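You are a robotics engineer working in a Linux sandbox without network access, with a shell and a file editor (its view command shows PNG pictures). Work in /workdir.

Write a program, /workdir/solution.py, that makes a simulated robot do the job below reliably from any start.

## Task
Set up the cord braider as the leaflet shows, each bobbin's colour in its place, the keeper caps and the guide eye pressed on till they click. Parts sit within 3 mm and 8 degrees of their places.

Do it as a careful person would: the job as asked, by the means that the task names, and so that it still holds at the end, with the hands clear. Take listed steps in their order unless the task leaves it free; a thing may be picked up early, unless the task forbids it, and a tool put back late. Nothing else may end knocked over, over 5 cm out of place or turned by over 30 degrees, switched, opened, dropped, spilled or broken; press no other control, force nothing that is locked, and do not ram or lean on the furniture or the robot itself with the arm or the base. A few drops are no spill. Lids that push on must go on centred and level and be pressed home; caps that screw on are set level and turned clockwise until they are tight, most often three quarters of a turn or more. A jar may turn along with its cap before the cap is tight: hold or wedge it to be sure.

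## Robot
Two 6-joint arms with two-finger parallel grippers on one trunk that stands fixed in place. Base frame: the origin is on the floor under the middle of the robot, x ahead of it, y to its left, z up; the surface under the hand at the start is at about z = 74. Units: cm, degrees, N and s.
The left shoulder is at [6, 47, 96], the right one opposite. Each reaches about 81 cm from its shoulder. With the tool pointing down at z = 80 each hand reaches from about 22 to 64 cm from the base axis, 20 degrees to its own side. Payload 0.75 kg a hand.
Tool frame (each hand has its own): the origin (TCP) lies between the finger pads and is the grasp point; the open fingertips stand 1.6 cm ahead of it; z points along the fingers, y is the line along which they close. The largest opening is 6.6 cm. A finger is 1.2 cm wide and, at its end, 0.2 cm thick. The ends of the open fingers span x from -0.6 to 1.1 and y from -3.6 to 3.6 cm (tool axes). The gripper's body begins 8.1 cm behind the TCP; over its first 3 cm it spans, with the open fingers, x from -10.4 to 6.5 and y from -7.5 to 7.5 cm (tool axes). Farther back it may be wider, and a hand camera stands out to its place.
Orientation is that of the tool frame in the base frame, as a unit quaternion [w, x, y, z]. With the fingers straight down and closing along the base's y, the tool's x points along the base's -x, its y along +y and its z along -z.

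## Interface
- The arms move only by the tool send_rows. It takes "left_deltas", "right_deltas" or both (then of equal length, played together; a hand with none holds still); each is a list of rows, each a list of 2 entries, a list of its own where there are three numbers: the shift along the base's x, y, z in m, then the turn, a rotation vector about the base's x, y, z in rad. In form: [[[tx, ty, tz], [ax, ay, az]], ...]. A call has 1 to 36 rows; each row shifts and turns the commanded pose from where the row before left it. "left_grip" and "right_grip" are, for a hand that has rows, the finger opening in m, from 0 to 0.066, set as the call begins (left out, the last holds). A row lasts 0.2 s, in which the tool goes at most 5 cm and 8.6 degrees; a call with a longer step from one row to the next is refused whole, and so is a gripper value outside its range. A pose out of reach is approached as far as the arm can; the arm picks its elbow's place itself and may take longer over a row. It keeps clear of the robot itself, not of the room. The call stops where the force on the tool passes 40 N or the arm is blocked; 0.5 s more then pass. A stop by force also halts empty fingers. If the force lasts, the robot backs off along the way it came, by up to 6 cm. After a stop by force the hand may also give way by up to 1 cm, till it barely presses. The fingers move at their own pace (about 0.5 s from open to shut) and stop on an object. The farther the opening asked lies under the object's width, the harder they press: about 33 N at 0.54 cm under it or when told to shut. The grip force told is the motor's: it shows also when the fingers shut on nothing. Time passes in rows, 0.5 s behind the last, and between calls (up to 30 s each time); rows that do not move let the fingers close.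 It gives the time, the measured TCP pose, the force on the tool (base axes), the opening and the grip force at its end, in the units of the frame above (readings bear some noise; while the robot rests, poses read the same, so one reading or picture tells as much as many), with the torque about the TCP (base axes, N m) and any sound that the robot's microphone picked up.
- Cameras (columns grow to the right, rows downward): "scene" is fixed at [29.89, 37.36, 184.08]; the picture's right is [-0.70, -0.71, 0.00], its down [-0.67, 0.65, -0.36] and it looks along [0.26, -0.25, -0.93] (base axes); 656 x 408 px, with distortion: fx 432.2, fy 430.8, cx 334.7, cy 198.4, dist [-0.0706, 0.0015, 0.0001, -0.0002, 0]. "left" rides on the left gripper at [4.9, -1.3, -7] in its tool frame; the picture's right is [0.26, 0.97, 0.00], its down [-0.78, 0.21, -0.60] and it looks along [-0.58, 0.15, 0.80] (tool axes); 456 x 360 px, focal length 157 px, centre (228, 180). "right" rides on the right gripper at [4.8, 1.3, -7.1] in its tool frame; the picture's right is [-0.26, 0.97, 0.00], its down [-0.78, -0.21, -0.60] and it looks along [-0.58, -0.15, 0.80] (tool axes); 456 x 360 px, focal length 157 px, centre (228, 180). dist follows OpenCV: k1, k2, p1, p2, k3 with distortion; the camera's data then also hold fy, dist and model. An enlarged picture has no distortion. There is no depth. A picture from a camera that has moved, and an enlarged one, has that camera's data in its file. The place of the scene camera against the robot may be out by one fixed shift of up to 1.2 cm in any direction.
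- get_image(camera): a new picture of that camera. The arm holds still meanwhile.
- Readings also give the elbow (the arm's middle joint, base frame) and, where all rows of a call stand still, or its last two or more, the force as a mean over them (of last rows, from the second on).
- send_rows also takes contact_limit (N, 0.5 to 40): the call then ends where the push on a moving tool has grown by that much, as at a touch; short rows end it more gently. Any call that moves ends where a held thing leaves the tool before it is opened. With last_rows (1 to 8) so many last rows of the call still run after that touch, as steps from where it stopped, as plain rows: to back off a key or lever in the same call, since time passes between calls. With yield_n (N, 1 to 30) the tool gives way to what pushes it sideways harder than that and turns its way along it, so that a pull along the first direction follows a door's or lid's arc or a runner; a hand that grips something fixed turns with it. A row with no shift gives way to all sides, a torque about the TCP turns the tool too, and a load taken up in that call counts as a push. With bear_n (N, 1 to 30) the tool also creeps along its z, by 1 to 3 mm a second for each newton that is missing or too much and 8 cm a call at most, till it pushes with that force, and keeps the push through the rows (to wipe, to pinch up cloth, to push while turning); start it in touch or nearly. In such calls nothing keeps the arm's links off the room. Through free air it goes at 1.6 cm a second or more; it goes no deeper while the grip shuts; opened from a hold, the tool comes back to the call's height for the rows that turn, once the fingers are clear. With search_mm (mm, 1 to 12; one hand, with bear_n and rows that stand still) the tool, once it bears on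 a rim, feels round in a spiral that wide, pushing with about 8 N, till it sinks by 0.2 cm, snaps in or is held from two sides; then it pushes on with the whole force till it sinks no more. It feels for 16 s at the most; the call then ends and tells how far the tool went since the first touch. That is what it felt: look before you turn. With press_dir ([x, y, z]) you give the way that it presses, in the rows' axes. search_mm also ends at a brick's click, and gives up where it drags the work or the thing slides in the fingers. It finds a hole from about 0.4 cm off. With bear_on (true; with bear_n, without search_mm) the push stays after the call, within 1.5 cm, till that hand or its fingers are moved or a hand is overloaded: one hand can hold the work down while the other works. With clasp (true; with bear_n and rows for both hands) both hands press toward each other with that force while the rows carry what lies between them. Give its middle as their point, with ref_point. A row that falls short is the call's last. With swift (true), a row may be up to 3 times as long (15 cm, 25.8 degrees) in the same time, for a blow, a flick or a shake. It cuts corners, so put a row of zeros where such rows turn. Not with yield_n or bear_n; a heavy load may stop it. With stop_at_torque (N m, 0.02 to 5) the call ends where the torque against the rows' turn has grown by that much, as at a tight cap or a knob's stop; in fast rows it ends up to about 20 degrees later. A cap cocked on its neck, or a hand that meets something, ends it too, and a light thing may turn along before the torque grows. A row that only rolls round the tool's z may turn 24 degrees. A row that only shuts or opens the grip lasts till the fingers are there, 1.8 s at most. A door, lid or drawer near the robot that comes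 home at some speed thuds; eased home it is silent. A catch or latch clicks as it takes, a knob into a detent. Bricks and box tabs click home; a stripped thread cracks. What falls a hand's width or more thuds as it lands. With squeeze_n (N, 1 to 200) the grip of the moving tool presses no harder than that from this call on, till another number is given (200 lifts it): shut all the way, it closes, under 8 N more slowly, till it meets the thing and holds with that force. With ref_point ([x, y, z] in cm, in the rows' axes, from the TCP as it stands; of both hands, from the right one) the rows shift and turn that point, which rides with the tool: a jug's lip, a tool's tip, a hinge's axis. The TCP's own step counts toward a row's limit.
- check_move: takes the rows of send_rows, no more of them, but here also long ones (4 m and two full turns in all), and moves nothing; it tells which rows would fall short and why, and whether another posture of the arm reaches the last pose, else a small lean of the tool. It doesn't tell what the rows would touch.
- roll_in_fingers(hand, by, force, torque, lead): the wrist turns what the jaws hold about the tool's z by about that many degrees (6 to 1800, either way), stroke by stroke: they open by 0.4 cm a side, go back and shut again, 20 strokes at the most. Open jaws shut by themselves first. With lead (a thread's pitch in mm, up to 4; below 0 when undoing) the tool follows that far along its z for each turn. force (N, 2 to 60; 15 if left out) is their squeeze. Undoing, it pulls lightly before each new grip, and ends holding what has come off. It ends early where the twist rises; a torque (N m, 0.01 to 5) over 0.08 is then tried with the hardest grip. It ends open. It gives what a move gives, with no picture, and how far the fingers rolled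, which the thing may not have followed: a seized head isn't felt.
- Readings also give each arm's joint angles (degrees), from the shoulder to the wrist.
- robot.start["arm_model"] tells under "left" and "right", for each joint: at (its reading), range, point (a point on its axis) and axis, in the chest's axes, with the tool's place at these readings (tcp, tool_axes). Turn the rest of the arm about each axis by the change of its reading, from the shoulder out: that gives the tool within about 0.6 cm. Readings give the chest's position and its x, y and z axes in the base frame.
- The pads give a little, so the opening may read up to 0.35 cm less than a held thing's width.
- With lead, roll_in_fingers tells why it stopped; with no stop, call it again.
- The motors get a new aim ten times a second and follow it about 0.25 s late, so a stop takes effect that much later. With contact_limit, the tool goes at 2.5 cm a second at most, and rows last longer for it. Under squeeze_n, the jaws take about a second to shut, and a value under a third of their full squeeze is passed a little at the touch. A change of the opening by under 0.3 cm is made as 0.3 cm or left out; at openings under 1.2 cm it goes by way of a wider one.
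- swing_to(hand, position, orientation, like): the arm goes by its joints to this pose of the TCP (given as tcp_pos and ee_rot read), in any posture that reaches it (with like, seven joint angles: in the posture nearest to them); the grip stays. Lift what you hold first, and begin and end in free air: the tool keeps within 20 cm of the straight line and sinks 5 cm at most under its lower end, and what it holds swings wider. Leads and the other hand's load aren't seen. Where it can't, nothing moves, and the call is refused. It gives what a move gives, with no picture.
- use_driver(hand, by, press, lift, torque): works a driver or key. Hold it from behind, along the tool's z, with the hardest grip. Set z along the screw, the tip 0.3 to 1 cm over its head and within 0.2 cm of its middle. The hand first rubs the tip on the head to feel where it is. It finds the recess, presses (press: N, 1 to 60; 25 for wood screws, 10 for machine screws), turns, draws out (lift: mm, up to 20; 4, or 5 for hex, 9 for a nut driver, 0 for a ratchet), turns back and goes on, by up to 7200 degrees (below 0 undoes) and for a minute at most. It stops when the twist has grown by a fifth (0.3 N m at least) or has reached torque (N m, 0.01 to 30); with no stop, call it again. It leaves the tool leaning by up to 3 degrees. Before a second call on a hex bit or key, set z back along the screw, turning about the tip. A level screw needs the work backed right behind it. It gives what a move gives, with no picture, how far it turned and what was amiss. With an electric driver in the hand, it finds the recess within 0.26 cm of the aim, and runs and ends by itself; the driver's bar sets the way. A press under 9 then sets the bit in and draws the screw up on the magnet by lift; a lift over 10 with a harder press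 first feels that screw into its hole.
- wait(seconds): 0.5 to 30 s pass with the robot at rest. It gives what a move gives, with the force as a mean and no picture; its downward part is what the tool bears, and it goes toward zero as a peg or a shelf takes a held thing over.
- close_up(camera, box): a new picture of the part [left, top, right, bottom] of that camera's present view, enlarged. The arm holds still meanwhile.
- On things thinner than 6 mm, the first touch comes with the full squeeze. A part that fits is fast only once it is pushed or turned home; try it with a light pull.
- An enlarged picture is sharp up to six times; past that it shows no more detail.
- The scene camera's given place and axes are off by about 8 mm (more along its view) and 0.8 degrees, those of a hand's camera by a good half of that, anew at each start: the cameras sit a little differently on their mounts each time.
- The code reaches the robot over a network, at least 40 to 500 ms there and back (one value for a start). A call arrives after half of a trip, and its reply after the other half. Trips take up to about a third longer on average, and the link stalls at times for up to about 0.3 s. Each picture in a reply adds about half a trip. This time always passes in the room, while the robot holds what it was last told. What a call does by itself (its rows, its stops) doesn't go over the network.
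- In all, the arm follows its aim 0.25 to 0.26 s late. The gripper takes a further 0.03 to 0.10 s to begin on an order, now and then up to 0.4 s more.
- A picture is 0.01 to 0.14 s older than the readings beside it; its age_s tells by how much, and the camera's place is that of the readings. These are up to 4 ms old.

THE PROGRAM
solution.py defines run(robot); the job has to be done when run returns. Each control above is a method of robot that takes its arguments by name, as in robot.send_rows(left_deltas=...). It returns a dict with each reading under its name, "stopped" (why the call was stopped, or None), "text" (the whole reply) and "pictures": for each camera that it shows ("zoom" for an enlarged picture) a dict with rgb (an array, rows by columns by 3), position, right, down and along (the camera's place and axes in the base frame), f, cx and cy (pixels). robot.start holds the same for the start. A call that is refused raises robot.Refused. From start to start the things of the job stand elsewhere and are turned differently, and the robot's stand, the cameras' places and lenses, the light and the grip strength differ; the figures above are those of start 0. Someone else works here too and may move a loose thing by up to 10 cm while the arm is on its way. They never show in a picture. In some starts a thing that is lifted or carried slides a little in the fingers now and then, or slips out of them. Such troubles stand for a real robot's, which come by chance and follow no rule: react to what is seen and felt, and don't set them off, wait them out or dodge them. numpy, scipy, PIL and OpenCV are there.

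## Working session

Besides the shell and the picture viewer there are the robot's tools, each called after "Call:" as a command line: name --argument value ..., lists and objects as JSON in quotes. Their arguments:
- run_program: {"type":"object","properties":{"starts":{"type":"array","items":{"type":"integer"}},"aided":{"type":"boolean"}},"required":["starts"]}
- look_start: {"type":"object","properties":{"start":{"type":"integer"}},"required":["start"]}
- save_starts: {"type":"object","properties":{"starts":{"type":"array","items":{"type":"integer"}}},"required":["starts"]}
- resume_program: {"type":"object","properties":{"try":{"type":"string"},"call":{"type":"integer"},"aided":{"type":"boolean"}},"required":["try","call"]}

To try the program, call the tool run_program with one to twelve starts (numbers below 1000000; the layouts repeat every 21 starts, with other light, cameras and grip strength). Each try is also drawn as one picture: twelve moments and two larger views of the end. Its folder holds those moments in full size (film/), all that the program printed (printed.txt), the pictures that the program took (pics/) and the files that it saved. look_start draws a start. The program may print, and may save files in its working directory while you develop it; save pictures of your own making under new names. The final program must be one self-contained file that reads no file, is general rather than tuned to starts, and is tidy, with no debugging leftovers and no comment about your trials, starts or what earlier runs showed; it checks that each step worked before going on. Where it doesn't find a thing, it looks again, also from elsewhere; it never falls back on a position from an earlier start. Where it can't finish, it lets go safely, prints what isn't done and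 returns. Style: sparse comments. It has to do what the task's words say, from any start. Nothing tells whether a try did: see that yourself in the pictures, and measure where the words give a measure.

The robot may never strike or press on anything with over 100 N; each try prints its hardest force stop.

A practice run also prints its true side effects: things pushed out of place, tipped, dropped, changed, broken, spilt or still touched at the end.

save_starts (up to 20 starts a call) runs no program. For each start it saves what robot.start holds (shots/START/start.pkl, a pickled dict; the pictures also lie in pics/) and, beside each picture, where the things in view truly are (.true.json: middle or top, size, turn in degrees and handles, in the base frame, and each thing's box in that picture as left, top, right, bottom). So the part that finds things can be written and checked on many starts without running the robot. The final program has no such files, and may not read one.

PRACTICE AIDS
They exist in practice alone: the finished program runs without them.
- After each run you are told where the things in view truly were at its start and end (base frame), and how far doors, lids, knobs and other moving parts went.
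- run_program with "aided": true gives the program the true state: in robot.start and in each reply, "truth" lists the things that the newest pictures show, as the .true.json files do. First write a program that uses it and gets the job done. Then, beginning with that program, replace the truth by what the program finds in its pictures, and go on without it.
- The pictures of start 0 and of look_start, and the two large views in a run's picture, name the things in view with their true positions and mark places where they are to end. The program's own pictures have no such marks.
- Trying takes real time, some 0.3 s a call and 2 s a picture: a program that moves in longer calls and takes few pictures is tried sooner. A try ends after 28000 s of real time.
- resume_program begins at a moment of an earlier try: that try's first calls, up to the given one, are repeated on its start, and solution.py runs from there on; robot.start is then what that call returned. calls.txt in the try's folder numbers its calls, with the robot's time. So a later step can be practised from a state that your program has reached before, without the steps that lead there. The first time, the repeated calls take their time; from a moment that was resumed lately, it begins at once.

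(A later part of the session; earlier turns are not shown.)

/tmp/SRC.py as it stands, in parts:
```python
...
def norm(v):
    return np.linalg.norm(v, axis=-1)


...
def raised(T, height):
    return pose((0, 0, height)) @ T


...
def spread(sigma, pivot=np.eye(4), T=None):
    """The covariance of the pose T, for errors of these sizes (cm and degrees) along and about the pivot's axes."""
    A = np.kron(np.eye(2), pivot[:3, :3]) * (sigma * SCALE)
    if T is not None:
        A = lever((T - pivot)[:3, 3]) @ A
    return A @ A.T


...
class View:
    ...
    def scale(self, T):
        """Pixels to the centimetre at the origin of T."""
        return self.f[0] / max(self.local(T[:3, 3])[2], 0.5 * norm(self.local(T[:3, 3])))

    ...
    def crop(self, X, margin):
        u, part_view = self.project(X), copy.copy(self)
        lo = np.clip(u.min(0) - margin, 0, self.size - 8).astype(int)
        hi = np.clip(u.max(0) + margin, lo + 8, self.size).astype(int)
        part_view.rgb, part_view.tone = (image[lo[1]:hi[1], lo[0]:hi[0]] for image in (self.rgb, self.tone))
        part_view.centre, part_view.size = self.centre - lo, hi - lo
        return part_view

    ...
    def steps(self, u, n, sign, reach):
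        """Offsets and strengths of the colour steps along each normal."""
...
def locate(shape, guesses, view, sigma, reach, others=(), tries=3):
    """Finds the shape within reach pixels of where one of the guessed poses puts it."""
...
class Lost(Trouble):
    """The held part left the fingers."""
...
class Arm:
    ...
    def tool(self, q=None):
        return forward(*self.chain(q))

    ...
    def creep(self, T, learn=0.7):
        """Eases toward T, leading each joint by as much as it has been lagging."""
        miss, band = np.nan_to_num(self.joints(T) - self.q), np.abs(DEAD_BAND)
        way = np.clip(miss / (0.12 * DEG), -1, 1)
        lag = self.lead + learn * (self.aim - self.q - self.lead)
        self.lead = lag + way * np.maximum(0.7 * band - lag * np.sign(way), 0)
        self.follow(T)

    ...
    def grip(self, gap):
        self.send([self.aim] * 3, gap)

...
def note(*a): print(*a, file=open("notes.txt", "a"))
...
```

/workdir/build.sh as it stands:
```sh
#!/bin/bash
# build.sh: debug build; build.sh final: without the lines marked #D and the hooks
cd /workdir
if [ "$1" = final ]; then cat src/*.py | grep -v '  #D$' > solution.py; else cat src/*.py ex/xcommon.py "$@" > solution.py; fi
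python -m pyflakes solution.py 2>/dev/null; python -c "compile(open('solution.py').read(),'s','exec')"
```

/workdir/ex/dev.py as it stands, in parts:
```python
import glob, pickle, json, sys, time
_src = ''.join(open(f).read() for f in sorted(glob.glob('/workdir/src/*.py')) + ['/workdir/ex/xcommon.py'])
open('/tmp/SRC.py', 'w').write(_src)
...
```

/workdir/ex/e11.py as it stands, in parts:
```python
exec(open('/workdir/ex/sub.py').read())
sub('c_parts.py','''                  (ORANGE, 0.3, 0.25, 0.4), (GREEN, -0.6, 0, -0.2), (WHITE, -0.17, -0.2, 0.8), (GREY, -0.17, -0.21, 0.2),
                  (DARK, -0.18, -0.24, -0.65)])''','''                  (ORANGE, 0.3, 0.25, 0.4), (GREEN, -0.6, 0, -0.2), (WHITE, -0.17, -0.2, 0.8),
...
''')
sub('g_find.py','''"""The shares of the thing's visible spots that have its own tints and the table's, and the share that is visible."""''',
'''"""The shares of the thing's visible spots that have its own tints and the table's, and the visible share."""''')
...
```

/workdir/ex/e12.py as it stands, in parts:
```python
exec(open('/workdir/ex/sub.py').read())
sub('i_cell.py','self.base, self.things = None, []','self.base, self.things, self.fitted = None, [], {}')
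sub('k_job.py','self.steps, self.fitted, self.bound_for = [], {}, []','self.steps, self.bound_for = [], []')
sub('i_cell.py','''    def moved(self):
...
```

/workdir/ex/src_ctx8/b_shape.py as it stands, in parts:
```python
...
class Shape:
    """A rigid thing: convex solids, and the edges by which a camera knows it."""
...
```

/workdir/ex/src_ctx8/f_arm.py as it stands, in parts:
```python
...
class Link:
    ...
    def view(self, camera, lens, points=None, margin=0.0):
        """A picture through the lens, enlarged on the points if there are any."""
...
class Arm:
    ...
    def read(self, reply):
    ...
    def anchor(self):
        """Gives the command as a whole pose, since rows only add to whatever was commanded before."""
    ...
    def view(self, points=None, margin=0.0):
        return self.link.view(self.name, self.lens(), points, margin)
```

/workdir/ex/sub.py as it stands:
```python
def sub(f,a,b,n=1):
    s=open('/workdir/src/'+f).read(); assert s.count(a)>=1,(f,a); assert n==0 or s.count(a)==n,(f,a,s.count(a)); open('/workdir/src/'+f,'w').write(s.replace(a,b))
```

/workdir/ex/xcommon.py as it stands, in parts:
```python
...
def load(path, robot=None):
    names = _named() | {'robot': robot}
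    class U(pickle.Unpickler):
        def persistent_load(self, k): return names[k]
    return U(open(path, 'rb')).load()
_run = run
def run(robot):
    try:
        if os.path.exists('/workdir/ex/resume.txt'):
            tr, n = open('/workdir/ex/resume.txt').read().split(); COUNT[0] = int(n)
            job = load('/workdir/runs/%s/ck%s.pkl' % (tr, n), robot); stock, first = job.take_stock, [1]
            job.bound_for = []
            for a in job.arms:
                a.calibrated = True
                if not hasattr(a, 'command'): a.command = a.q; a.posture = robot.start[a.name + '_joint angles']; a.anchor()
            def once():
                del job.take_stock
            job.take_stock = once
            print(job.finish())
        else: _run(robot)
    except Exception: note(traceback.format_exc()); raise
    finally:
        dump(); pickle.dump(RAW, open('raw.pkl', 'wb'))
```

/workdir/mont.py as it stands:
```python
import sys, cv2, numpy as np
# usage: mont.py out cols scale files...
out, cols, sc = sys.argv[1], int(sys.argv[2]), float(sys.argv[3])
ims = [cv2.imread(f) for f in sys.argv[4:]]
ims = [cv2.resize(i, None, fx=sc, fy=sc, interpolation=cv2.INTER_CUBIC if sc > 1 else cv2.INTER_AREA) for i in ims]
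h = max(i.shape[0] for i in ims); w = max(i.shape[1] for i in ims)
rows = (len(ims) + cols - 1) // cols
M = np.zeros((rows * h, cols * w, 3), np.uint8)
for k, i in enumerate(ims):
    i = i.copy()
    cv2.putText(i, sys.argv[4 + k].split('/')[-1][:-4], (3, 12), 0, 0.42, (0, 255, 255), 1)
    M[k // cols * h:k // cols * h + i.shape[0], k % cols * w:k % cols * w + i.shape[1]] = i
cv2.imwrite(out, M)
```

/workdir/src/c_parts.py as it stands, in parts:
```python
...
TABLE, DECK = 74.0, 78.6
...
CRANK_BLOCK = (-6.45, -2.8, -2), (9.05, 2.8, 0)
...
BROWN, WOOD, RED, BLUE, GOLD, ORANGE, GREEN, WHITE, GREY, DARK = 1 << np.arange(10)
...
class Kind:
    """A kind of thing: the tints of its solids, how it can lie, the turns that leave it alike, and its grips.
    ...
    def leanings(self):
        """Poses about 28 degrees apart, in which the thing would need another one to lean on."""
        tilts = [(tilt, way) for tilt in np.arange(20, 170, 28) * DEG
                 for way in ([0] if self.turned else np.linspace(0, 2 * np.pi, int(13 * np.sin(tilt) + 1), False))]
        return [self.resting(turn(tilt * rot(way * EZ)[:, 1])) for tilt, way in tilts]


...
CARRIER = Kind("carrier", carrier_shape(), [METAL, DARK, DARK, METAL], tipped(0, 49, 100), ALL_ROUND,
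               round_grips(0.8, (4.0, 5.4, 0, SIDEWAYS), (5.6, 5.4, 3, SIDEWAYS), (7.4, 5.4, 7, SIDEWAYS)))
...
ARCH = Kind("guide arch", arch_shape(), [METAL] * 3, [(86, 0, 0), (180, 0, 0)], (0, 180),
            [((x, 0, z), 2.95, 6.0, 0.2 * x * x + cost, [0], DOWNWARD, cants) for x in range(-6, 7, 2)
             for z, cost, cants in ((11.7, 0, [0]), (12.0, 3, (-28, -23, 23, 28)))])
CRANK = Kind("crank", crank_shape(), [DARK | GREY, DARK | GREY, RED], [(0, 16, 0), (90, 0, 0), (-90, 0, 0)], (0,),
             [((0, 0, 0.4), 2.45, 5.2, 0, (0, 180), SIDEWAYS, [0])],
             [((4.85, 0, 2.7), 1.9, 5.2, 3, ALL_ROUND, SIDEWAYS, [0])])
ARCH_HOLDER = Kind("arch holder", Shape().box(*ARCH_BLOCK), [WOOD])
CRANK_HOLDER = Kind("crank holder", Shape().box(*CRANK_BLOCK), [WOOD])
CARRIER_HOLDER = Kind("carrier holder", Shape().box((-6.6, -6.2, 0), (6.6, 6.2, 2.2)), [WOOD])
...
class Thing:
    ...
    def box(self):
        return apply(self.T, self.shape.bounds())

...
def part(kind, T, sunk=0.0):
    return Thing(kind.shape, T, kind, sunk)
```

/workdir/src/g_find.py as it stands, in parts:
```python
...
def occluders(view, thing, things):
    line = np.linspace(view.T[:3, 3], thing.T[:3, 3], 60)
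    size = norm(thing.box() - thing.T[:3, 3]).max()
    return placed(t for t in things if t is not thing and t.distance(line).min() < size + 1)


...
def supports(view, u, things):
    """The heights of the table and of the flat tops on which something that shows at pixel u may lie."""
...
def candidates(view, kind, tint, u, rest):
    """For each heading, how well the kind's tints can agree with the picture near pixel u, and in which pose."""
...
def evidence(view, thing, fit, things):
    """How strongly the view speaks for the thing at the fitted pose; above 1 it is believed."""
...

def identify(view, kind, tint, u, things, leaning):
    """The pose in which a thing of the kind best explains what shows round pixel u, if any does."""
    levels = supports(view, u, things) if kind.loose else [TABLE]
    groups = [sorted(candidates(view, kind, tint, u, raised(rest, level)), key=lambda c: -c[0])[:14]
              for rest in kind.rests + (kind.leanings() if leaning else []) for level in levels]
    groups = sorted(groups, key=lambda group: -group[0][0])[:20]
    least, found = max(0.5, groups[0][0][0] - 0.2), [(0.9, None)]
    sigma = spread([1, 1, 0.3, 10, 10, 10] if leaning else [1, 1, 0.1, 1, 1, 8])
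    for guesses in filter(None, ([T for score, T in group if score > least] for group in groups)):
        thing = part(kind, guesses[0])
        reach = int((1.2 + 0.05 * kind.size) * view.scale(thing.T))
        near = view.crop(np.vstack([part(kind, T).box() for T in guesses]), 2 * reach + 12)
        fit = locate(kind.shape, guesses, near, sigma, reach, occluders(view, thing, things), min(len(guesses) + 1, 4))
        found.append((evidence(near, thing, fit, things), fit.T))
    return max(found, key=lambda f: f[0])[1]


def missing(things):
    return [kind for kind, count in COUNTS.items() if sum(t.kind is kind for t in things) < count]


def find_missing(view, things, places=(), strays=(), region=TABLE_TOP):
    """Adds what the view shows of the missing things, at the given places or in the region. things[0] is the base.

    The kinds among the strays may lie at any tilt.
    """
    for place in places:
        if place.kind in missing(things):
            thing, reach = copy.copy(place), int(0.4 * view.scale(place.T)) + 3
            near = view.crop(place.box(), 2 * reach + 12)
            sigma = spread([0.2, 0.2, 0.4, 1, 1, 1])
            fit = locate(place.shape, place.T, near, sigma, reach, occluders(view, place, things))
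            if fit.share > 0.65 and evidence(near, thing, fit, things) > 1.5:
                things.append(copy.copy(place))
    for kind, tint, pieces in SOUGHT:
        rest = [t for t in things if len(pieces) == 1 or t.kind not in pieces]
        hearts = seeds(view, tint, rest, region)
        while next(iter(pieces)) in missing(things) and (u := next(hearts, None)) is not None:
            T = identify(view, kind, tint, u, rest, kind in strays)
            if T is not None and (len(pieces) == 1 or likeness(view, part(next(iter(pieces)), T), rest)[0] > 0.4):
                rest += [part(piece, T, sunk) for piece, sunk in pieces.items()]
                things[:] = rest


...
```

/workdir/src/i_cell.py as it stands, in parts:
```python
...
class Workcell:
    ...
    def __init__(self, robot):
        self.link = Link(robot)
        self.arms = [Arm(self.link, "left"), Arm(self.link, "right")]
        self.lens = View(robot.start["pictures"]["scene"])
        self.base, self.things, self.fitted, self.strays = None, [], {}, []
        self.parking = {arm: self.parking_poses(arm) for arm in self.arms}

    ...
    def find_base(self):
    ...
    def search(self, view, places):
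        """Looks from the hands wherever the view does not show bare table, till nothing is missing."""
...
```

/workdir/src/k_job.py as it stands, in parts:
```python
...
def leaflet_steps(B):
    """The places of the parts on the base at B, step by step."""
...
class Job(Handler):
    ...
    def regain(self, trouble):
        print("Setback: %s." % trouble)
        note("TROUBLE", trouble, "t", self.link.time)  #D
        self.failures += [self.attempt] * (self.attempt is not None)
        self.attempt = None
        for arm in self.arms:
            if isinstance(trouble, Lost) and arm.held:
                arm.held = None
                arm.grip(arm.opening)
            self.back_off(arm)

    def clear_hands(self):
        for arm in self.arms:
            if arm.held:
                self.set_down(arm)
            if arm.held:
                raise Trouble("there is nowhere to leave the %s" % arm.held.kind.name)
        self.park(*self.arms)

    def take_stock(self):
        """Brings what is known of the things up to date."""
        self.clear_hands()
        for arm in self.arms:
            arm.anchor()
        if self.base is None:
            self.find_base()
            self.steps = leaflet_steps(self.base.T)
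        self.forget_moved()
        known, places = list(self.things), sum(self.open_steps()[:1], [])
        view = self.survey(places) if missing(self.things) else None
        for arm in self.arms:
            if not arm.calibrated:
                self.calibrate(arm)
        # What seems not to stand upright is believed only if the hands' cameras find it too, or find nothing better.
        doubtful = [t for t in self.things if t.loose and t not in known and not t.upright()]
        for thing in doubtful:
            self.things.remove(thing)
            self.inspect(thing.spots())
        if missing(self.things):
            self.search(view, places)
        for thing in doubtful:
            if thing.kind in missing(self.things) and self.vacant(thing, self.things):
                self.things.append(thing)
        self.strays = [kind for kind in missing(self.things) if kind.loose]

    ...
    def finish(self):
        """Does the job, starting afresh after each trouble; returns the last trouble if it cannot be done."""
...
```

```bash
cd /workdir; cat > /tmp/e.py <<'E'
exec(open('/workdir/ex/sub.py').read())
s=open('/workdir/src/g_find.py').read()
a=s.index('def identify('); b=s.index('def missing(')
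s=s[:a]+'''def identify(view, kind, tint, u, things, leaning=False):
    """The evidence for a thing of the kind round pixel u, and its best pose; None for that if it is not believed."""
    levels = supports(view, u, things) if kind.loose else [TABLE]
    groups = [sorted(candidates(view, kind, tint, u, raised(rest, level)), key=lambda c: -c[0])[:14]
              for rest in (kind.leanings() if leaning else kind.rests) for level in levels]
    groups = sorted(groups, key=lambda group: -group[0][0])[:20]
    least, found = max(0.5, groups[0][0][0] - 0.2), [(0.9, None)]
    sigma = spread([1, 1, 0.3, 10, 10, 10] if leaning else [1, 1, 0.1, 1, 1, 8])
    for guesses in filter(None, ([T for score, T in group if score > least] for group in groups)):
        thing = part(kind, guesses[0])
        reach = int((1.2 + 0.05 * kind.size) * view.scale(thing.T))
        near = view.crop(np.vstack([part(kind, T).box() for T in guesses]), 2 * reach + 12)
        fit = locate(kind.shape, guesses, near, sigma, reach, occluders(view, thing, things), min(len(guesses) + 1, 4))
        found.append((evidence(near, thing, fit, things) * (0.7 if leaning else 1), fit.T))
    return max(found, key=lambda f: f[0])


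'''+s[b:]
open('/workdir/src/g_find.py','w').write(s)
sub('g_find.py','''            T = identify(view, kind, tint, u, rest, kind in strays)
''','''            ways = [identify(view, kind, tint, u, rest, leaning) for leaning in {False, kind in strays}]
            T = max(ways, key=lambda way: way[0])[1]
''')
sub('g_find.py','things, leaning=False):','things, leaning):')
s=open('/workdir/ex/xcommon.py').read()
s=s.replace('''        else: _run(robot)
''','''        elif os.path.exists('/workdir/ex/mode.py'): exec(open('/workdir/ex/mode.py').read(), globals()); dev_run(robot)
        else: _run(robot)
''')
open('/workdir/ex/xcommon.py','w').write(s)
E
python /tmp/e.py
cat > ex/mode_resume190.py <<'E'
def dev_run(robot):
    first = pickle.load(open('/workdir/shots/1/start.pkl', 'rb'))
    start = dict(robot.start); start['arm_model'] = first['arm_model']
    start['pictures'] = {c: robot.get_image(camera=c)['pictures'][c] for c in ('scene', 'left', 'right')}
    class R:
        def __getattr__(self, k): return start if k == 'start' else getattr(robot, k)
    job = Job(R())
    job.clear_hands()
    for a in job.arms: a.anchor()
    job.find_base(); job.steps = leaflet_steps(job.base.T)
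    for g in sum(job.steps[:-1], []):
        t = copy.copy(g); job.things.append(t); job.fitted[g] = t
    job.strays = [CRANK]
    print(job.finish())
E
cp ex/mode_resume190.py ex/mode.py; ./build.sh; sed -n 100,256p src/f_arm.py
```

```text
    def read(self, reply):
        name, sense = self.name, -self.side
        self.posture = list(reply[name + "_joint angles"])
        q = np.radians(self.posture)[[0, 1, 3, 4, 5, 6]] * [sense, 1, 1, sense, 1, sense]
        w, *xyz = reply[name + "_ee_rot"]
        T, J = forward(self.shoulder, q), jacobian(q)
        weight = 1 / np.r_[[0.01] * 3, [0.001] * 3]
        miss = offset(pose(reply[name + "_tcp_pos"], Rotation.from_quat([*xyz, w]).as_matrix()), T)
        A = J * weight[:, None]
        q = q + np.linalg.solve(A.T @ A + np.eye(6) / 0.0006 ** 2, A.T @ (miss * weight))
        if self.q is not None:
            fade = np.ones(21)
            fade[LOCAL] = np.exp(-norm(q - self.q) / 1.2 - 0.01)
            self.x *= fade
            self.P = self.P * np.outer(fade, fade) + np.diag((1 - fade ** 2) * CALIBRATION_SPREAD ** 2)
        self.q, self.gap = q, reply[name + "_finger_gap"]
        self.force = np.array(reply.get(name + "_mean force", reply[name + "_contact_force"]))

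    def chain(self, q=None):
        return self.shoulder + self.x[SHOULDER], (self.q if q is None else q) + self.x[ZERO] + self.x[LOCAL]

    def tool(self, q=None):
        return forward(*self.chain(q))

    def limbs(self, q=None):
        """The upper arm, the forearm, the hand and what it holds."""
        T = self.tool(q)
        joints = [self.chain()[0], elbow(*self.chain(q)), T[:3, 3] - HAND * T[:3, 2]]
        limbs = [Thing(LIMB, pose(a, swing(EZ, b - a))) for a, b in zip(joints, joints[1:])] + [Thing(HAND_SHAPE, T)]
        return limbs + ([Thing(self.held.shape, T @ self.hold)] if self.held else [])

    def mount(self):
        return nudged(self.given_mount, self.x[MOUNT])

    def joints(self, T):
        return inverse(self.shoulder + self.x[SHOULDER], T) - self.x[ZERO] - self.x[LOCAL]

    def reaches(self, T):
        q = self.joints(T)
        return np.all((q >= JOINT_LOW) & (q <= JOINT_HIGH), axis=-1)

    def sensitivity(self, point):
        """How the calibration moves a point that rides with the camera."""
        T, J = self.tool(), jacobian(self.chain()[1])
        H = np.zeros((6, 21))
        H[:3, SHOULDER] = np.eye(3)
        H[:, ZERO] = H[:, LOCAL] = lever(point - T[:3, 3]) @ J
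        H[:, MOUNT] = lever(point - (T @ self.mount())[:3, 3]) @ np.kron(np.eye(2), T[:3, :3])
        return H

    def learn(self, H, fit, expected, floor=FIT_FLOOR):
        """Kalman update from a thing seen at fit.T that is known to be at expected; H moves its seen pose."""
        soften = np.linalg.inv(np.eye(6) + fit.info @ floor)
        info, drive = soften @ fit.info, soften @ (fit.info @ offset(expected, fit.T) - fit.pull)
        gain = self.P @ H.T @ np.linalg.inv(np.eye(6) + info @ H @ self.P @ H.T)
        self.x = self.x + gain @ drive
        self.P = self.P - gain @ info @ H @ self.P

    def anchor(self):
        """Gives the command as a whole pose, since rows only add to whatever was commanded before."""
        T = forward(self.shoulder, self.command)
        quaternion = np.roll(Rotation.from_matrix(T[:3, :3]).as_quat(), 1)
        with contextlib.suppress(Trouble):
            self.read(self.link.call("swing_to", hand=self.name, position=T[:3, 3].tolist(),
                                     orientation=quaternion.tolist(), like=self.posture))
            self.aim, self.lead = self.q, np.zeros(6)

    def send(self, path, gap=None):
        """Runs one row for each set of joint angles in path."""
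        for first in range(0, len(path), 36):
            aims = np.array([self.aim, *path[first:first + 36]])
            aims[1:, 1] = np.minimum(aims[1:, 1], SHOULDER_STOP - self.command[1] + self.aim[1])
            commands = aims + self.command - self.aim
            poses = forward(self.shoulder, commands)
            steps = [offset(b, a) for a, b in zip(poses, poses[1:])]
            call = {self.name + "_deltas": [[(d[:3] / 100).tolist(), d[3:].round(9).tolist()] for d in steps]}
            if gap is not None:
                call[self.name + "_grip"] = gap / 100
            reply = self.link.call("send_rows", **call)
            self.read(reply)
            self.command, self.aim = commands[-1], aims[-1]
            if reply["stopped"] or "out of reach" in reply["text"]:
                self.command, self.aim, self.lead = self.q, self.q, np.zeros(6)
                if self.held and "left the tool" in str(reply["stopped"]):
                    raise Lost("the %s slipped out of the fingers" % self.held.kind.name)
                raise Trouble(reply["stopped"] or "the %s hand fell short" % self.name)

    def ramp(self, goal, speed=4.0, start=None):
        start = self.aim if start is None else start
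        a, b = (forward(self.shoulder, q) for q in (start, goal))
        n = max(norm(offset(b, a)[:3]) / speed, np.abs(goal - start).max() / (1.6 * speed * DEG), 1)
        for n in range(int(np.ceil(n)), 400):
            path = [start + (goal - start) * k / n for k in range(n + 1)]
            poses = forward(self.shoulder, np.array(path))
            steps = np.array([offset(b, a) for a, b in zip(poses, poses[1:])])
            if norm(steps[:, :3]).max() < 1.15 * speed and norm(steps[:, 3:]).max() < 8 * DEG:
                break
        return path[1:]

    def line(self, T, speed=1.5, start=None):
        start = self.tool(self.aim if start is None else start)
        d = offset(T, start)
        n = int(np.ceil(max(norm(d[:3]) / speed, norm(d[3:]) / (3 * DEG), 1)))
        path = [self.joints(nudged(start, d * k / n)) for k in range(1, n + 1)]
        if not np.isfinite(path).all() or np.abs(np.diff([self.aim, *path], axis=0)).max() > 25 * DEG:
            raise Trouble("no straight way for the %s hand" % self.name)
        return path

    def settle(self, path):
        """Runs the path, then works the joints' friction loose with a dying wiggle."""
        wiggle = [path[-1] + (-1) ** k * a * DEAD_BAND for k, a in enumerate(np.linspace(2.2, 0.3, 8))]
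        self.send([*path, *wiggle, path[-1]])
        self.aim, self.lead = self.q, np.zeros(6)

    def go(self, T, within, wiggle=True):
        """Goes straight to T and corrects till the readings are about within that distance of it."""
        if wiggle:
            self.settle(self.line(T))
        for allowed in within + 0.001 * np.arange(16) ** 2:
            miss = offset(T, self.tool())
            note("    go", miss / SCALE)  #D
            if norm(miss[:3]) < allowed and norm(miss[3:]) < 0.8 * DEG + 0.1 * allowed:
                return
            if miss[2] < -0.3 and self.force[2] > 11:
                break
            self.creep(T)
        raise Trouble("something holds the %s hand back" % self.name)

    def creep(self, T, learn=0.7):
        """Eases toward T, leading each joint by as much as it has been lagging."""
        miss, band = np.nan_to_num(self.joints(T) - self.q), np.abs(DEAD_BAND)
        way = np.clip(miss / (0.12 * DEG), -1, 1)
        lag = self.lead + learn * (self.aim - self.q - self.lead)
        self.lead = lag + way * np.maximum(0.7 * band - lag * np.sign(way), 0)
        self.follow(T)

    def follow(self, T, speed=0.5):
        path = self.line(T, speed, self.aim - self.lead)
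        self.send([q + self.lead for q in path + path[-1:] * 2])

    def grip(self, gap):
        self.send([self.aim] * 3, gap)

    def lens(self, q=None):
        """The hand's camera at these joint angles, with the fingers and what they hold before it."""
        lens, back = copy.copy(self.first_view), inv(self.mount())
        lens.T = self.tool(q) @ self.mount()
        lens.blockers = [(fingers(round(self.gap, 1)), back)]
        if self.held:
            lens.blockers.append((self.held.shape, back @ self.hold))
        return lens

    def view(self, points=None, margin=0.0):
        return self.link.view(self.name, self.lens(), points, margin)
```

Call:
resume_program --try "029_start190" --call 661

```text
start 190: the program ran to its end; ended at 2439 s after 331 calls; force stops 0; side effects: none; picture: runs/031_start190/film.png
truly, at the start (base frame, cm): bobbin carrier middle [28.1, 22.8, 78.7], turned 159.0 degrees; red cord bobbin middle [38.2, -11.1, 76.6], turned 151.0 degrees; bobbin carrier middle [43.0, 7.2, 78.7], turned -18.0 degrees; gold cord bobbin middle [35.2, 2.7, 76.6], turned -8.0 degrees; bobbin carrier middle [55.3, 23.0, 78.7], turned 68.0 degrees; red cord bobbin middle [46.0, -20.2, 76.6], turned 108.0 degrees; bobbin carrier middle [37.8, 35.1, 78.7], turned 128.0 degrees; blue cord bobbin middle [44.6, -38.2, 76.6], turned -21.0 degrees; guide arch middle [66.6, 32.1, 81.4], turned -74.0 degrees; hand crank middle [58.4, -26.8, 78.5], turned -69.0 degrees; keeper cap middle [58.9, -47.8, 74.7], turned 47.0 degrees; keeper cap middle [28.5, -25.5, 74.7], turned 55.0 degrees; keeper cap middle [39.2, -31.9, 74.7], turned -165.0 degrees; keeper cap middle [66.0, -23.1, 74.7], turned -91.0 degrees; ceramic guide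 eye middle [64.5, -10.0, 74.9], turned -73.0 degrees; carrier holder middle [50.2, 34.0, 75.1], turned -90.0 degrees
truly, at the end (base frame, cm): bobbin carrier middle [49.4, 11.4, 81.8], turned -131.0 degrees; red cord bobbin middle [49.5, 11.4, 82.8], turned -169.0 degrees; bobbin carrier middle [58.3, 11.5, 81.8], turned -47.0 degrees; gold cord bobbin middle [49.5, 2.6, 82.8], turned -29.0 degrees; bobbin carrier middle [58.3, 2.6, 81.8], turned 82.0 degrees; red cord bobbin middle [58.3, 2.6, 82.8], turned 29.0 degrees; bobbin carrier middle [49.5, 2.6, 81.8], turned 139.0 degrees; blue cord bobbin middle [58.2, 11.5, 82.8], turned -40.0 degrees; guide arch middle [53.9, 7.1, 85.5], turned -90.0 degrees; hand crank middle [51.5, -9.4, 80.4], turned -180.0 degrees; keeper cap middle [58.3, 2.6, 86.2], turned -175.0 degrees; keeper cap middle [49.4, 11.4, 86.2], turned 45.0 degrees; keeper cap middle [58.3, 11.5, 86.2], turned -53.0 degrees; keeper cap middle [49.5, 2.6, 86.2], turned -57.0 degrees; ceramic guide eye middle [53.9, 7.1, 92.4], turned 138.0 degrees
Setback: the fingers did not close on the crank.
Setback: the crank is not to be found.
Setback: the fingers did not close on the crank.
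Setback: the crank is not to be found.
None
```

```bash
cd /workdir; grep -v "    go\|creep\|press\|TEXT\| base " runs/031_start190/notes.txt | cut -c1-170 | head -90
```

```text
LOOK 0 missing [] tipped [('crank', array([ 56.65, -23.36,  77.08]), np.float64(0.73))] t 1634.5
 fingers 0.99
 fingers 1.00
LOOK 1 missing [] tipped [('crank', array([ 56.84, -23.16,  76.68]), np.float64(0.74))] t 1721.5
CK 38
cost 25.5
right crank [ 56.84 -23.16  76.68] -> [26.06 -2.58 74.33] lean 1 t 1741.5
 sight #0 0.85 396 own 0.82 [-0.01  0.1   0.05  0.3  -0.22 -0.02]
 sight #1 0.82 390 own 0.84 [ 0.01  0.01  0.04 -0.12 -0.26  0.1 ]
 sight #2 0.74 385 own 0.80 [ 0.02  0.02  0.01  0.01 -0.42  0.04]
 at grasp [-0.02 -0.05  0.06 -0.08  0.05  0.02]
 gap 3.14 2.45
TROUBLE the fingers did not close on the crank t 1796.1
LOOK 2 missing ['crank'] tipped [] t 1803.8
LOOK 3 missing ['crank'] tipped [] t 1823.5
LOOK 4 missing ['crank'] tipped [] t 1839.4
LOOK 5 missing ['crank'] tipped [] t 1853.6
LOOK 6 missing ['crank'] tipped [] t 1870.9
LOOK 7 missing ['crank'] tipped [] t 1887.7
LOOK 8 missing ['crank'] tipped [] t 1905.1
LOOK 9 missing ['crank'] tipped [] t 1914.8
CK 119
TROUBLE the crank is not to be found t 1919.8
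LOOK 10 missing [] tipped [('crank', array([ 56.68, -23.01,  77.05]), np.float64(0.73))] t 1922.1
LOOK 11 missing [] tipped [('crank', array([ 56.94, -22.57,  76.65]), np.float64(0.74))] t 1946.2
CK 137
cost 25.5
right crank [ 56.94 -22.57  76.65] -> [26.06 -2.58 74.33] lean 2 t 1969.0
 sight #3 0.87 403 own 0.92 [-0.13 -0.09  0.09  0.74  0.31 -0.2 ]
 sight #4 0.84 404 own 0.88 [ 0.01 -0.07  0.02 -0.49 -0.56  0.11]
 sight #5 0.85 406 own 0.81 [ 0.02 -0.02  0.04 -1.17 -0.34  0.33]
 at grasp [ 0.02 -0.03 -0.13 -0.16  0.07  0.  ]
 gap 3.1 2.45
TROUBLE the fingers did not close on the crank t 2020.5
LOOK 12 missing ['crank'] tipped [] t 2030.8
LOOK 13 missing ['crank'] tipped [] t 2050.7
LOOK 14 missing ['crank'] tipped [] t 2066.6
LOOK 15 missing ['crank'] tipped [] t 2081.0
LOOK 16 missing ['crank'] tipped [] t 2097.5
LOOK 17 missing ['crank'] tipped [] t 2116.9
LOOK 18 missing ['crank'] tipped [] t 2134.1
LOOK 19 missing ['crank'] tipped [] t 2148.6
CK 215
TROUBLE the crank is not to be found t 2153.5
LOOK 20 missing [] tipped [('crank', array([ 56.75, -22.64,  76.98]), np.float64(0.73))] t 2155.8
LOOK 21 missing [] tipped [('crank', array([ 56.91, -22.36,  76.66]), np.float64(0.74))] t 2177.7
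CK 233
cost 31.0
right crank [ 56.91 -22.36  76.66] -> [28.93 -0.26 74.33] lean 26 t 2194.2
 sight #6 0.83 380 own 0.71 [-0.05 -0.04  0.01  0.1  -0.24 -0.2 ]
 sight #7 0.81 373 own 0.95 [-0.06  0.01  0.15 -0.52  0.91 -0.11]
 sight #8 0.92 200 own 0.97 [ 0.08  0.02 -0.06  0.6  -1.37  0.05]
 at grasp [-0.02  0.06 -0.01  0.35  0.04 -0.07]
 gap 2.34 2.45
 held #9 0.80 184 [ 0.28 -0.    0.09  1.16 -0.18  2.04] gap 2.34
 held #10 0.91 166 [ 0.09  0.01 -0.16 -0.67  2.61 -1.07] gap 2.3
 held #11 0.93 165 [-0.01 -0.    0.02 -0.21 -0.03 -0.15] gap 2.3
   enter [0.07 0.04 0.17] rot 0.4 aim [-0.22  0.06 -0.97] F [-4.27 -7.14  6.44] gap 2.3
   home [0.08 0.06 0.15] rot 0.5 aim [-0.23  0.05 -1.15] F [-4.87 -7.34  8.54] gap 2.3
   relaxed [0.08 0.07 0.16] rot 0.5 aim [-0.23  0.04 -0.46] F [-0.84 -1.45  2.11] gap 2.3
 sight #12 0.74 365 own 0.86 [0.11 0.07 0.11 0.5  0.68 0.02]
left crank [29.04 -0.2  74.44] -> [22.58 -5.94 74.33] lean 1 t 2271.5
 sight #13 0.88 348 own 0.91 [ 0.09  0.02 -0.15  1.05 -0.36  0.42]
 sight #14 0.87 364 own 0.87 [-0.01  0.03 -0.01  1.5   0.4  -0.05]
 sight #15 0.83 353 own 0.87 [-0.02 -0.02 -0.01  0.03  0.89  0.28]
 at grasp [-0.11 -0.05 -0.05  0.15 -0.11 -0.21]
 gap 2.34 2.45
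 held #16 0.80 307 [-0.02 -0.01 -0.01  1.21 -0.87  0.46] gap 2.34
 held #17 0.79 314 [-0.1  -0.03 -0.05  1.2  -4.01  1.43] gap 2.34
 held #18 0.78 342 [-0.05 -0.01 -0.04  0.42 -1.43  0.32] gap 2.34
 held #19 0.71 343 [ 0.02  0.01  0.02 -0.32  0.49 -0.02] gap 2.34
   enter [ 0.08  0.02 -0.08] rot 0.3 aim [ 0.03  0.19 -1.25] F [-2.5   9.52  4.29] gap 2.3
   home [ 0.09 -0.   -0.08] rot 0.3 aim [ 0.02  0.22 -1.46] F [-2.27  8.4   6.03] gap 2.3
   relaxed [ 0.1  -0.02 -0.08] rot 0.2 aim [ 0.03  0.22 -0.76] F [-0.53  2.17  0.74] gap 2.3
 sight #20 0.87 346 own 0.90 [ 0.2  -0.03 -0.09  0.62 -0.46  2.13]
right crank [22.79 -5.97 74.24] -> [53.64 -9.98 77.95] lean 48 t 2350.5
 sight #21 0.92 343 own 0.91 [ 0.02 -0.11  0.15 -1.12 -0.49  0.57]
 sight #22 0.89 345 own 0.91 [ 0.02  0.05 -0.01  0.84 -0.94  0.43]
 sight #23 0.92 356 own 0.89 [ 0.02  0.05 -0.01  0.04  0.13 -0.15]
 at grasp [ 0.07 -0.02 -0.   -0.02 -0.07  0.03]
 gap 2.34 2.45
 held #24 0.81 355 [ 0.04 -0.05  0.01  0.48  0.04  0.51] gap 2.34
 held #25 0.80 355 [ 0.01  0.02 -0.03  0.09 -0.05  0.19] gap 2.34
   enter [-0.03  0.08  1.27] rot 0.4 aim [-0.44 -0.3  -1.46] F [0.49 0.47 1.49] gap 2.34
   home [ 0.03  0.08 -0.02] rot 0.4 aim [-0.52 -0.32 -1.86] F [-2.97 -2.31  5.59] gap 2.34
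   relaxed [ 0.02  0.06 -0.01] rot 0.3 aim [-0.5  -0.3  -1.17] F [0.17 0.51 2.73] gap 2.34
 sight #26 0.86 346 own 0.93 [-0.07  0.02  0.04  0.97  0.88  0.07]
CK 325
check carrier 0.00 0.00
check carrier 0.00 0.00
```

```bash
cd /workdir; python mont.py pics/m.png 3 1 runs/031_start190/dbg00{0,2,5,6,8,9}.jpg
```

```text
(no output)
```

View /workdir/pics/m.png

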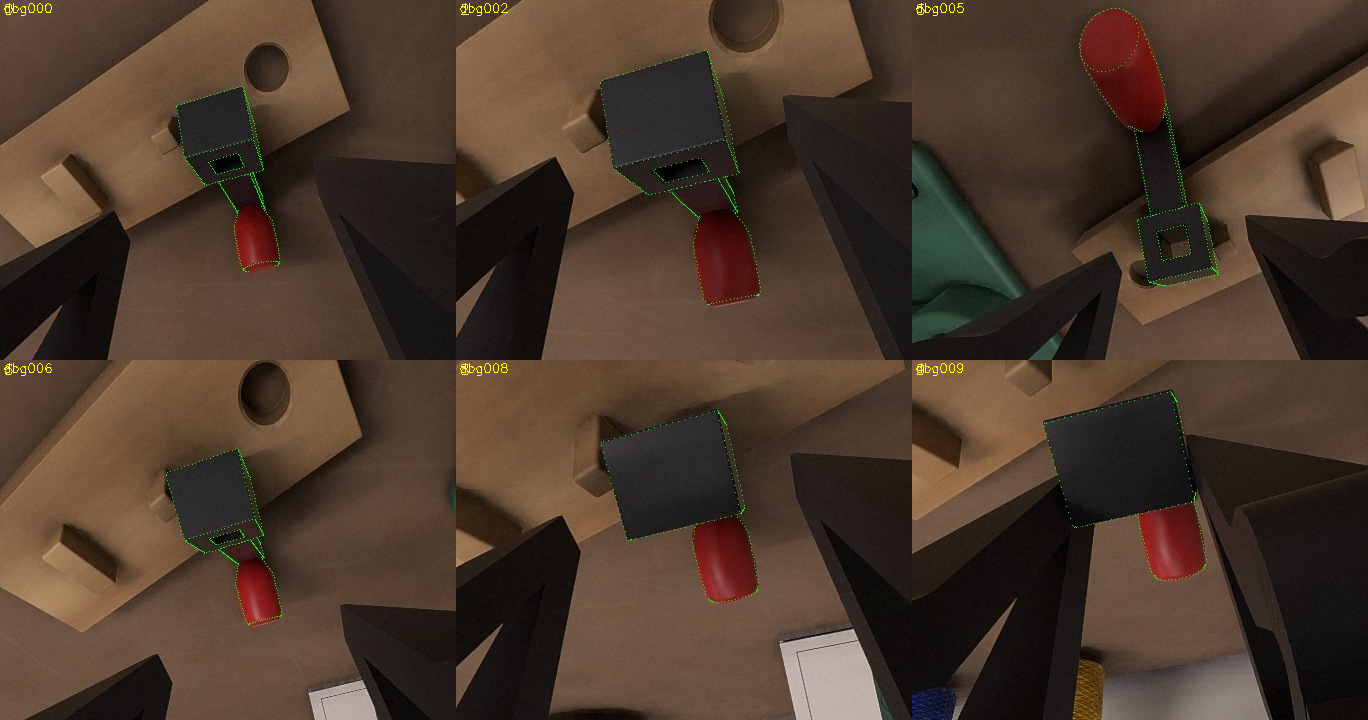

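```bash
cd /workdir; cat > /tmp/e.py <<'E'
exec(open('/workdir/ex/sub.py').read())
sub('i_cell.py','self.strays = None, [], {}, []','self.strays = None, [], {}, set()')
sub('k_job.py','self.strays = [kind for kind in missing(self.things) if kind.loose]','self.strays.update(kind for kind in missing(self.things) if kind.loose)')
sub('k_job.py','''                arm.held = None
                arm.grip(arm.opening)''','''                self.strays.add(arm.held.kind)
                arm.held = None
                arm.grip(arm.opening)''')
sub('c_parts.py','''CRANK_HOLDER = Kind("crank holder", Shape().box(*CRANK_BLOCK), [WOOD])''','''CRANK_HOLDER = Kind("crank holder", Shape().box(*CRANK_BLOCK).box((-0.5, -0.5, 0), (0.5, 0.5, 1.6), False), [WOOD] * 2)''')
E
python /tmp/e.py; cat src/h_plan.py; sed -n 1,60p src/b_shape.py
```

```text
# ---------------------------------------------------------------- grasps, ways and routes

def clearance(X, slack, things, limit=3.0):
    """How near each set of points X[i] comes to the table or a thing. A point's slack is added, but not at a touch."""
    def eased(distance, slack):
        return np.minimum(distance + slack, 4 * distance)

    best = np.minimum(eased(X[..., 2] - TABLE, slack).min(1), limit)
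    boxes = [t.box() for t in things]
    i, j = np.nonzero(X[..., 2] + slack < max(b[:, 2].max() for b in boxes) + limit)
    X, slack = X[i, j], slack[j]
    columns = X.T.copy()
    for thing, box in zip(things, boxes):
        lo, hi = box.min(0) - limit, box.max(0) + limit
        near = np.flatnonzero((columns[1] > lo[1]) & (columns[1] < hi[1]) & (columns[2] < hi[2] - slack))
        near = near[(columns[0, near] > lo[0]) & (columns[0, near] < hi[0])]
        np.minimum.at(best, i[near], eased(thing.distance(X[near]), slack[near]))
    return best


def room(arm, q, gap, things, loaded=False):
    """The clearance of the hand and forearm at each set of joint angles; the fingertips need less of it."""
    gap, half = np.broadcast_to(gap, len(q)), len(q) // 2
    if half > 200:
        return np.r_[room(arm, q[:half], gap[:half], things, loaded), room(arm, q[half:], gap[half:], things, loaded)]
    T = arm.tool(q)
    hand = apply(T, HAND_POINTS) + np.outer(gap, JAW_SIDES)[..., None] * T[:, None, :3, 1]
    forearm = np.linspace(T[:, :3, 3] - HAND * T[:, :3, 2], elbow(*arm.chain(q)), 8, axis=1)
    load = apply(T @ arm.hold, arm.held.kind.points) if loaded else hand[:, :0]
    slack = np.r_[np.interp(HAND_POINTS[:, 2], [-7, 0], [0, 0.9]), [-3.0] * 8, [0.3] * load.shape[1]]
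    return clearance(np.concatenate([hand, forearm, load], 1), slack, things)


def posture_cost(q):
    _, lift, bend, twist, wrist, roll = (q / DEG).T
    over = np.stack([lift - 64, 45 - bend, 37 - bend, 28 - wrist, np.abs(twist) - 35, np.abs(roll) - 45], 1)
    return np.square(np.maximum(over, 0) / [2, 10, 1.8, 12, 60, 100]).sum(1)


def handling_costs(arm, T, openings, thing, things):
    """The cost of taking or leaving the thing, as it lies, with the tool at each of the poses T."""
    cost, openings = np.full(len(T), np.inf), np.resize(openings, len(T))
    high, cant = raised(T, thing.sunk + 2.5), T[:, 2, 1] * thing.kind.turned
    lean = angle(T[:, :3, 2], -EZ) / DEG
    too_flat = np.maximum(lean - 66, 0) * (thing.sunk > 0)
    k = np.flatnonzero(arm.reaches(T) & arm.reaches(high) & (np.abs(cant) < 0.36) & (too_flat < 10))
    k = k[apply(T[k], BODY_POINTS[::7])[..., 2].min(1) > TABLE]
    if len(k):
        q, above = arm.joints(T[k]), arm.joints(high[k])
        clear = np.minimum(room(arm, q, openings[k], things + [thing]), room(arm, above, openings[k], things))
        fair_lean, fair_cant = (14, 0.05) if thing.snaps() else (22 if thing.sunk else 30, 0.15)
        awkward = (lean[k] / fair_lean) ** 2 + (cant[k] / fair_cant) ** 2 + too_flat[k] ** 2
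        tight = 12 * np.maximum(1.2 - clear, 0) ** 2 + 0.3 * (3 - clear) + np.where(clear < -0.5, np.inf, 0)
        cost[k] = np.maximum(posture_cost(q), posture_cost(above)) + awkward + tight
    return cost


def best_move(here, there):
    """The cost of the best move between places with these tables of costs by arm, turn and grasp, and its index."""
    total = here + there.min(1, keepdims=True)
    return total.min() + 5, np.unravel_index(total.argmin(), total.shape)


def best_route(tables, ends):
    """The cheapest series of moves (arm, turn, grasp, place) from the first place to one of the ends, and its cost."""
    moves = [[best_move(here, there) for there in tables] for here in tables]
    costs, before = dijkstra(np.array([[m[0] for m in row] for row in moves]), indices=0, return_predecessors=True)
    place = min(ends, key=lambda end: costs[end])
    cost, route = costs[place], []
    while before[place] >= 0:
        route.insert(0, (*moves[before[place]][place][1], place))
        place = before[place]
    return cost, route


def within_reach(arm, T):
    """Joint angles for the tool poses, each drawn toward the shoulder as far as is needed."""
    d = T[..., :3, 3] - HAND * T[..., :3, 2] - arm.chain()[0]
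    excess = np.maximum(norm(d[..., :2]) - np.sqrt(np.maximum(59.5 ** 2 - d[..., 2] ** 2, 0)), 0)
    return np.clip(arm.joints(pose(-unit(d * [1, 1, 0]) * excess[..., None]) @ T), JOINT_LOW, JOINT_HIGH)


def free_way(arm, goal, things):
    """Corner points, in joint angles, of a short and high way to the goal: a lazily checked road map."""
    ends, loaded, rng = np.array([arm.aim, goal]), arm.held is not None, np.random.default_rng(0)
    tools, at_ends = arm.tool(ends), room(arm, ends, arm.gap, things, loaded)
    hang = apply(arm.hold, arm.held.kind.points)[:, 2].max() if loaded else 1.6

    def lack(q):
        away = norm(arm.tool(q)[:, None, :3, 3] - tools[:, :3, 3])
        return np.minimum((at_ends - 0.25 + 0.1 * away).min(1), 2.5) - room(arm, q, arm.gap, things, loaded)

    poses, lacks = [raised(T, h) for T in tools for h in (3, 6, 10, 14, 19, 25)], {}
    for extra, allowed in ((0, 0), (40, 0), (60, 0.3), (0, 0.9)):
        poses += [nudged(raised(tools[i % 2], rng.uniform(3, 26)), rng.normal(0, [5, 7, 1, 0.2, 0.2, 0.4]))
                  for i in range(extra)]
        nodes = np.vstack([ends, np.nan_to_num(within_reach(arm, np.array(poses)))])
        tips, usable = arm.tool(nodes)[:, :3, 3], lack(nodes) <= allowed
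        low = np.maximum(89 + hang - tips[:, 2], 0)
        steps = np.abs(nodes - nodes[:, None]) @ [45, 45, 35, 15, 15, 8]
        cost = (3 + 0.3 * steps + norm((tips - tips[:, None])[..., :2]) * (1 + 0.25 * (low + low[:, None])))
        cost *= usable & usable[:, None]
        while (before := dijkstra(cost, indices=1, return_predecessors=True)[1])[0] >= 0:
            way = [0]
            while way[-1] != 1:
                way.append(before[way[-1]])
            for i, j in zip(way, way[1:]):
                if (i, j) not in lacks:
                    lacks[i, j] = lacks[j, i] = lack(np.linspace(nodes[i], nodes[j], int(steps[i, j] / 1.5) + 2)).max()
                if lacks[i, j] > allowed:
                    cost[i, j] = cost[j, i] = 0
                    break
            else:
                return nodes[way[1:]]
    raise Trouble("no free way for the %s hand" % arm.name)


# ---------------------------------------------------------------- shapes

def box_corners(lo, hi):
    return np.array(list(itertools.product(*zip(lo, hi))), float)


def skin_points(corners, spacing):
    """Points on the surface of the convex hull of the corners, about spacing apart."""
    corners = np.asarray(corners, float)
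    points = [corners]
    for face in corners[ConvexHull(corners).simplices]:
        n = int(np.ceil(norm(face - face[[1, 2, 0]]).max() / spacing * 2))
        points.append(np.array([(i, j, n - i - j) for i in range(n + 1) for j in range(n + 1 - i)]) @ face / n)
    points = np.vstack(points)
    return points[np.sort(np.unique(np.floor(points / spacing), axis=0, return_index=True)[1])]


class Shape:
    """A rigid thing: convex solids, and the edges by which a camera knows it."""

    def __init__(self, spacing=0.2):
        self.spacing = spacing
        self.hulls, self.corners, self.cones, self.bodies = [], [], [], []
        self.fixed = np.zeros((0, 7))

    def line(self, a, b, sign=0):
        self.fixed = np.vstack([self.fixed, self._samples(a, b, sign)])
        return self

    def _samples(self, a, b, sign=0):
        a, b = np.asarray(a, float), np.asarray(b, float)
        n = max(1, int(norm(b - a) / self.spacing))
        s = (np.arange(n)[:, None] + 0.5) / n
        return np.c_[a + s * (b - a), np.tile(np.r_[unit(b - a), sign], (n, 1))]

    def loop(self, points):
        for a, b in zip(points, np.roll(points, -1, axis=0)):
            self.line(a, b)
        return self

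    def circle(self, r, z, at=(0, 0), sign=0):
        n = max(10, int(2 * np.pi * r / self.spacing))
        a = np.arange(n) * 2 * np.pi / n
        c, s, o = np.cos(a), np.sin(a), np.ones(n)
        self.fixed = np.vstack([self.fixed, np.c_[at[0] + r * c, at[1] + r * s, z * o, -s, c, 0 * o, sign * o]])
        return self

    def solid(self, points):
        points = np.asarray(points, float)
        self.hulls.append(np.unique(ConvexHull(points).equations.round(5), axis=0))
        self.corners.append(points)
        return self

    def box(self, lo, hi, edges=True):
        points = box_corners(lo, hi)
        if edges:
            for a, b in itertools.combinations(points, 2):
                if np.count_nonzero(a != b) == 1:
                    self.line(a, b)
        self.bodies.append((points.mean(0), np.ptp(points, axis=0) / 2, False))
```

```bash
cd /workdir; grep -v "    go\|creep\|press" runs/026_start135/notes.txt | grep -B9 -A5 "slipped out" | cut -c1-220; grep -h " held #" runs/02[4-8]*/notes.txt | python -c "
import sys,re,numpy as np
n=0
for l in sys.stdin:
    v=[float(x) for x in re.search(r'\[(.*?)\]',l).group(1).split()]; n+=1
    if np.linalg.norm(v[:3])>0.7 and float(l.split()[2])>0.5: print(l.strip()[:100])
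print(n)" | tail -30
```

```text
CK 37
cost 19.5
left carrier [47.77 44.44 75.75] -> [53.56  6.42 77.  ] lean 44 t 87.1
 sight #0 0.74 392 own 0.80 [ 0.01 -0.1   0.26 -0.54  0.01 -0.71]
 sight #1 0.78 385 own 0.76 [ 0.02 -0.03 -0.   -0.19  0.06  0.51]
 sight #2 0.81 379 own 0.74 [ 0.01  0.02  0.04 -0.04  0.02  0.11]
 at grasp [ 0.06 -0.1   0.07 -0.16 -0.26 -0.19]
 gap 0.68 0.8
  TEXT ['stopped in row 6 (left hand): the held thing left the tool; the commanded pose is now the measured one'] F [-1.1, -0.8, 0.3] [1.2, -0.4, 0.3] call 48
TROUBLE the carrier slipped out of the fingers t 130.0
LOOK 2 missing [] tipped [('carrier', array([48.49, 44.73, 75.93]), np.float64(-0.19))] t 137.4
LOOK 3 missing [] tipped [('carrier', array([48.55, 44.65, 76.08]), np.float64(-0.14))] t 150.1
CK 68
cost 14.2
left carrier [48.55 44.65 76.08] -> [53.56  6.42 77.  ] lean 54 t 156.2
held #80 0.82 239 [-1.3  -0.02  0.67  0.02 -0.83  0.04] gap 2.79
held #15 0.88 326 [ 0.02 -0.05  2.68  0.7  -0.07 -0.21] gap 0.7
held #87 0.90 199 [ 0.11  0.04  0.72  0.   -0.08  0.05] gap 2.76
held #3 0.84 287 [ 0.78 -0.01  1.54  0.09 -1.05 -0.02] gap 0.68
held #100 0.90 148 [ 0.63  0.    0.76 -0.02  0.2  -0.04] gap 2.76
held #91 0.91 167 [-1.35  0.    0.12  0.01 -2.82  0.06] gap 2.78
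held #46 0.94 354 [ 0.23 -0.05  0.67  0.68 -0.49 -0.25] gap 3.66
held #73 0.80 270 [-0.71  0.    0.24 -0.02 -2.35  0.05] gap 2.96
held #92 0.89 169 [-0.41  0.05  0.61 -0.05 -1.45 -0.07] gap 2.78
1468
```

```bash
cd /workdir; cat > ex/mode_drop.py <<'E'
def dev_run(robot):
    seed = int(os.getcwd().split('start')[-1]); rng = np.random.default_rng(seed)
    class J(Job):
        dropped = set() if seed % 3 == 0 else {ARCH}
        def open_steps(self):
            if self.steps and len(self.steps[1]) > 1:
                self.steps[1], self.steps[2] = self.steps[1][2:3], self.steps[2][2:3]
            steps = super().open_steps()
            return [s for s in ([g for g in step if g.kind is not CARRIER or g is self.steps[0][2]] for step in steps) if s]
        def lift(self, arm):
            kind = arm.held.kind
            if kind not in self.dropped:
                self.dropped.add(kind); h = rng.uniform(0.4, 1.0) * (arm.held.sunk + 2.5)
                arm.creep(raised(arm.tool(), h)); note('DROP', kind.name, h); arm.grip(arm.opening)
                raise Lost('the %s was let fall for practice' % kind.name)
            super().lift(arm)
    print(J(robot).finish())
E
cp ex/mode_drop.py ex/mode.py; ./build.sh
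```

```text
(no output)
```

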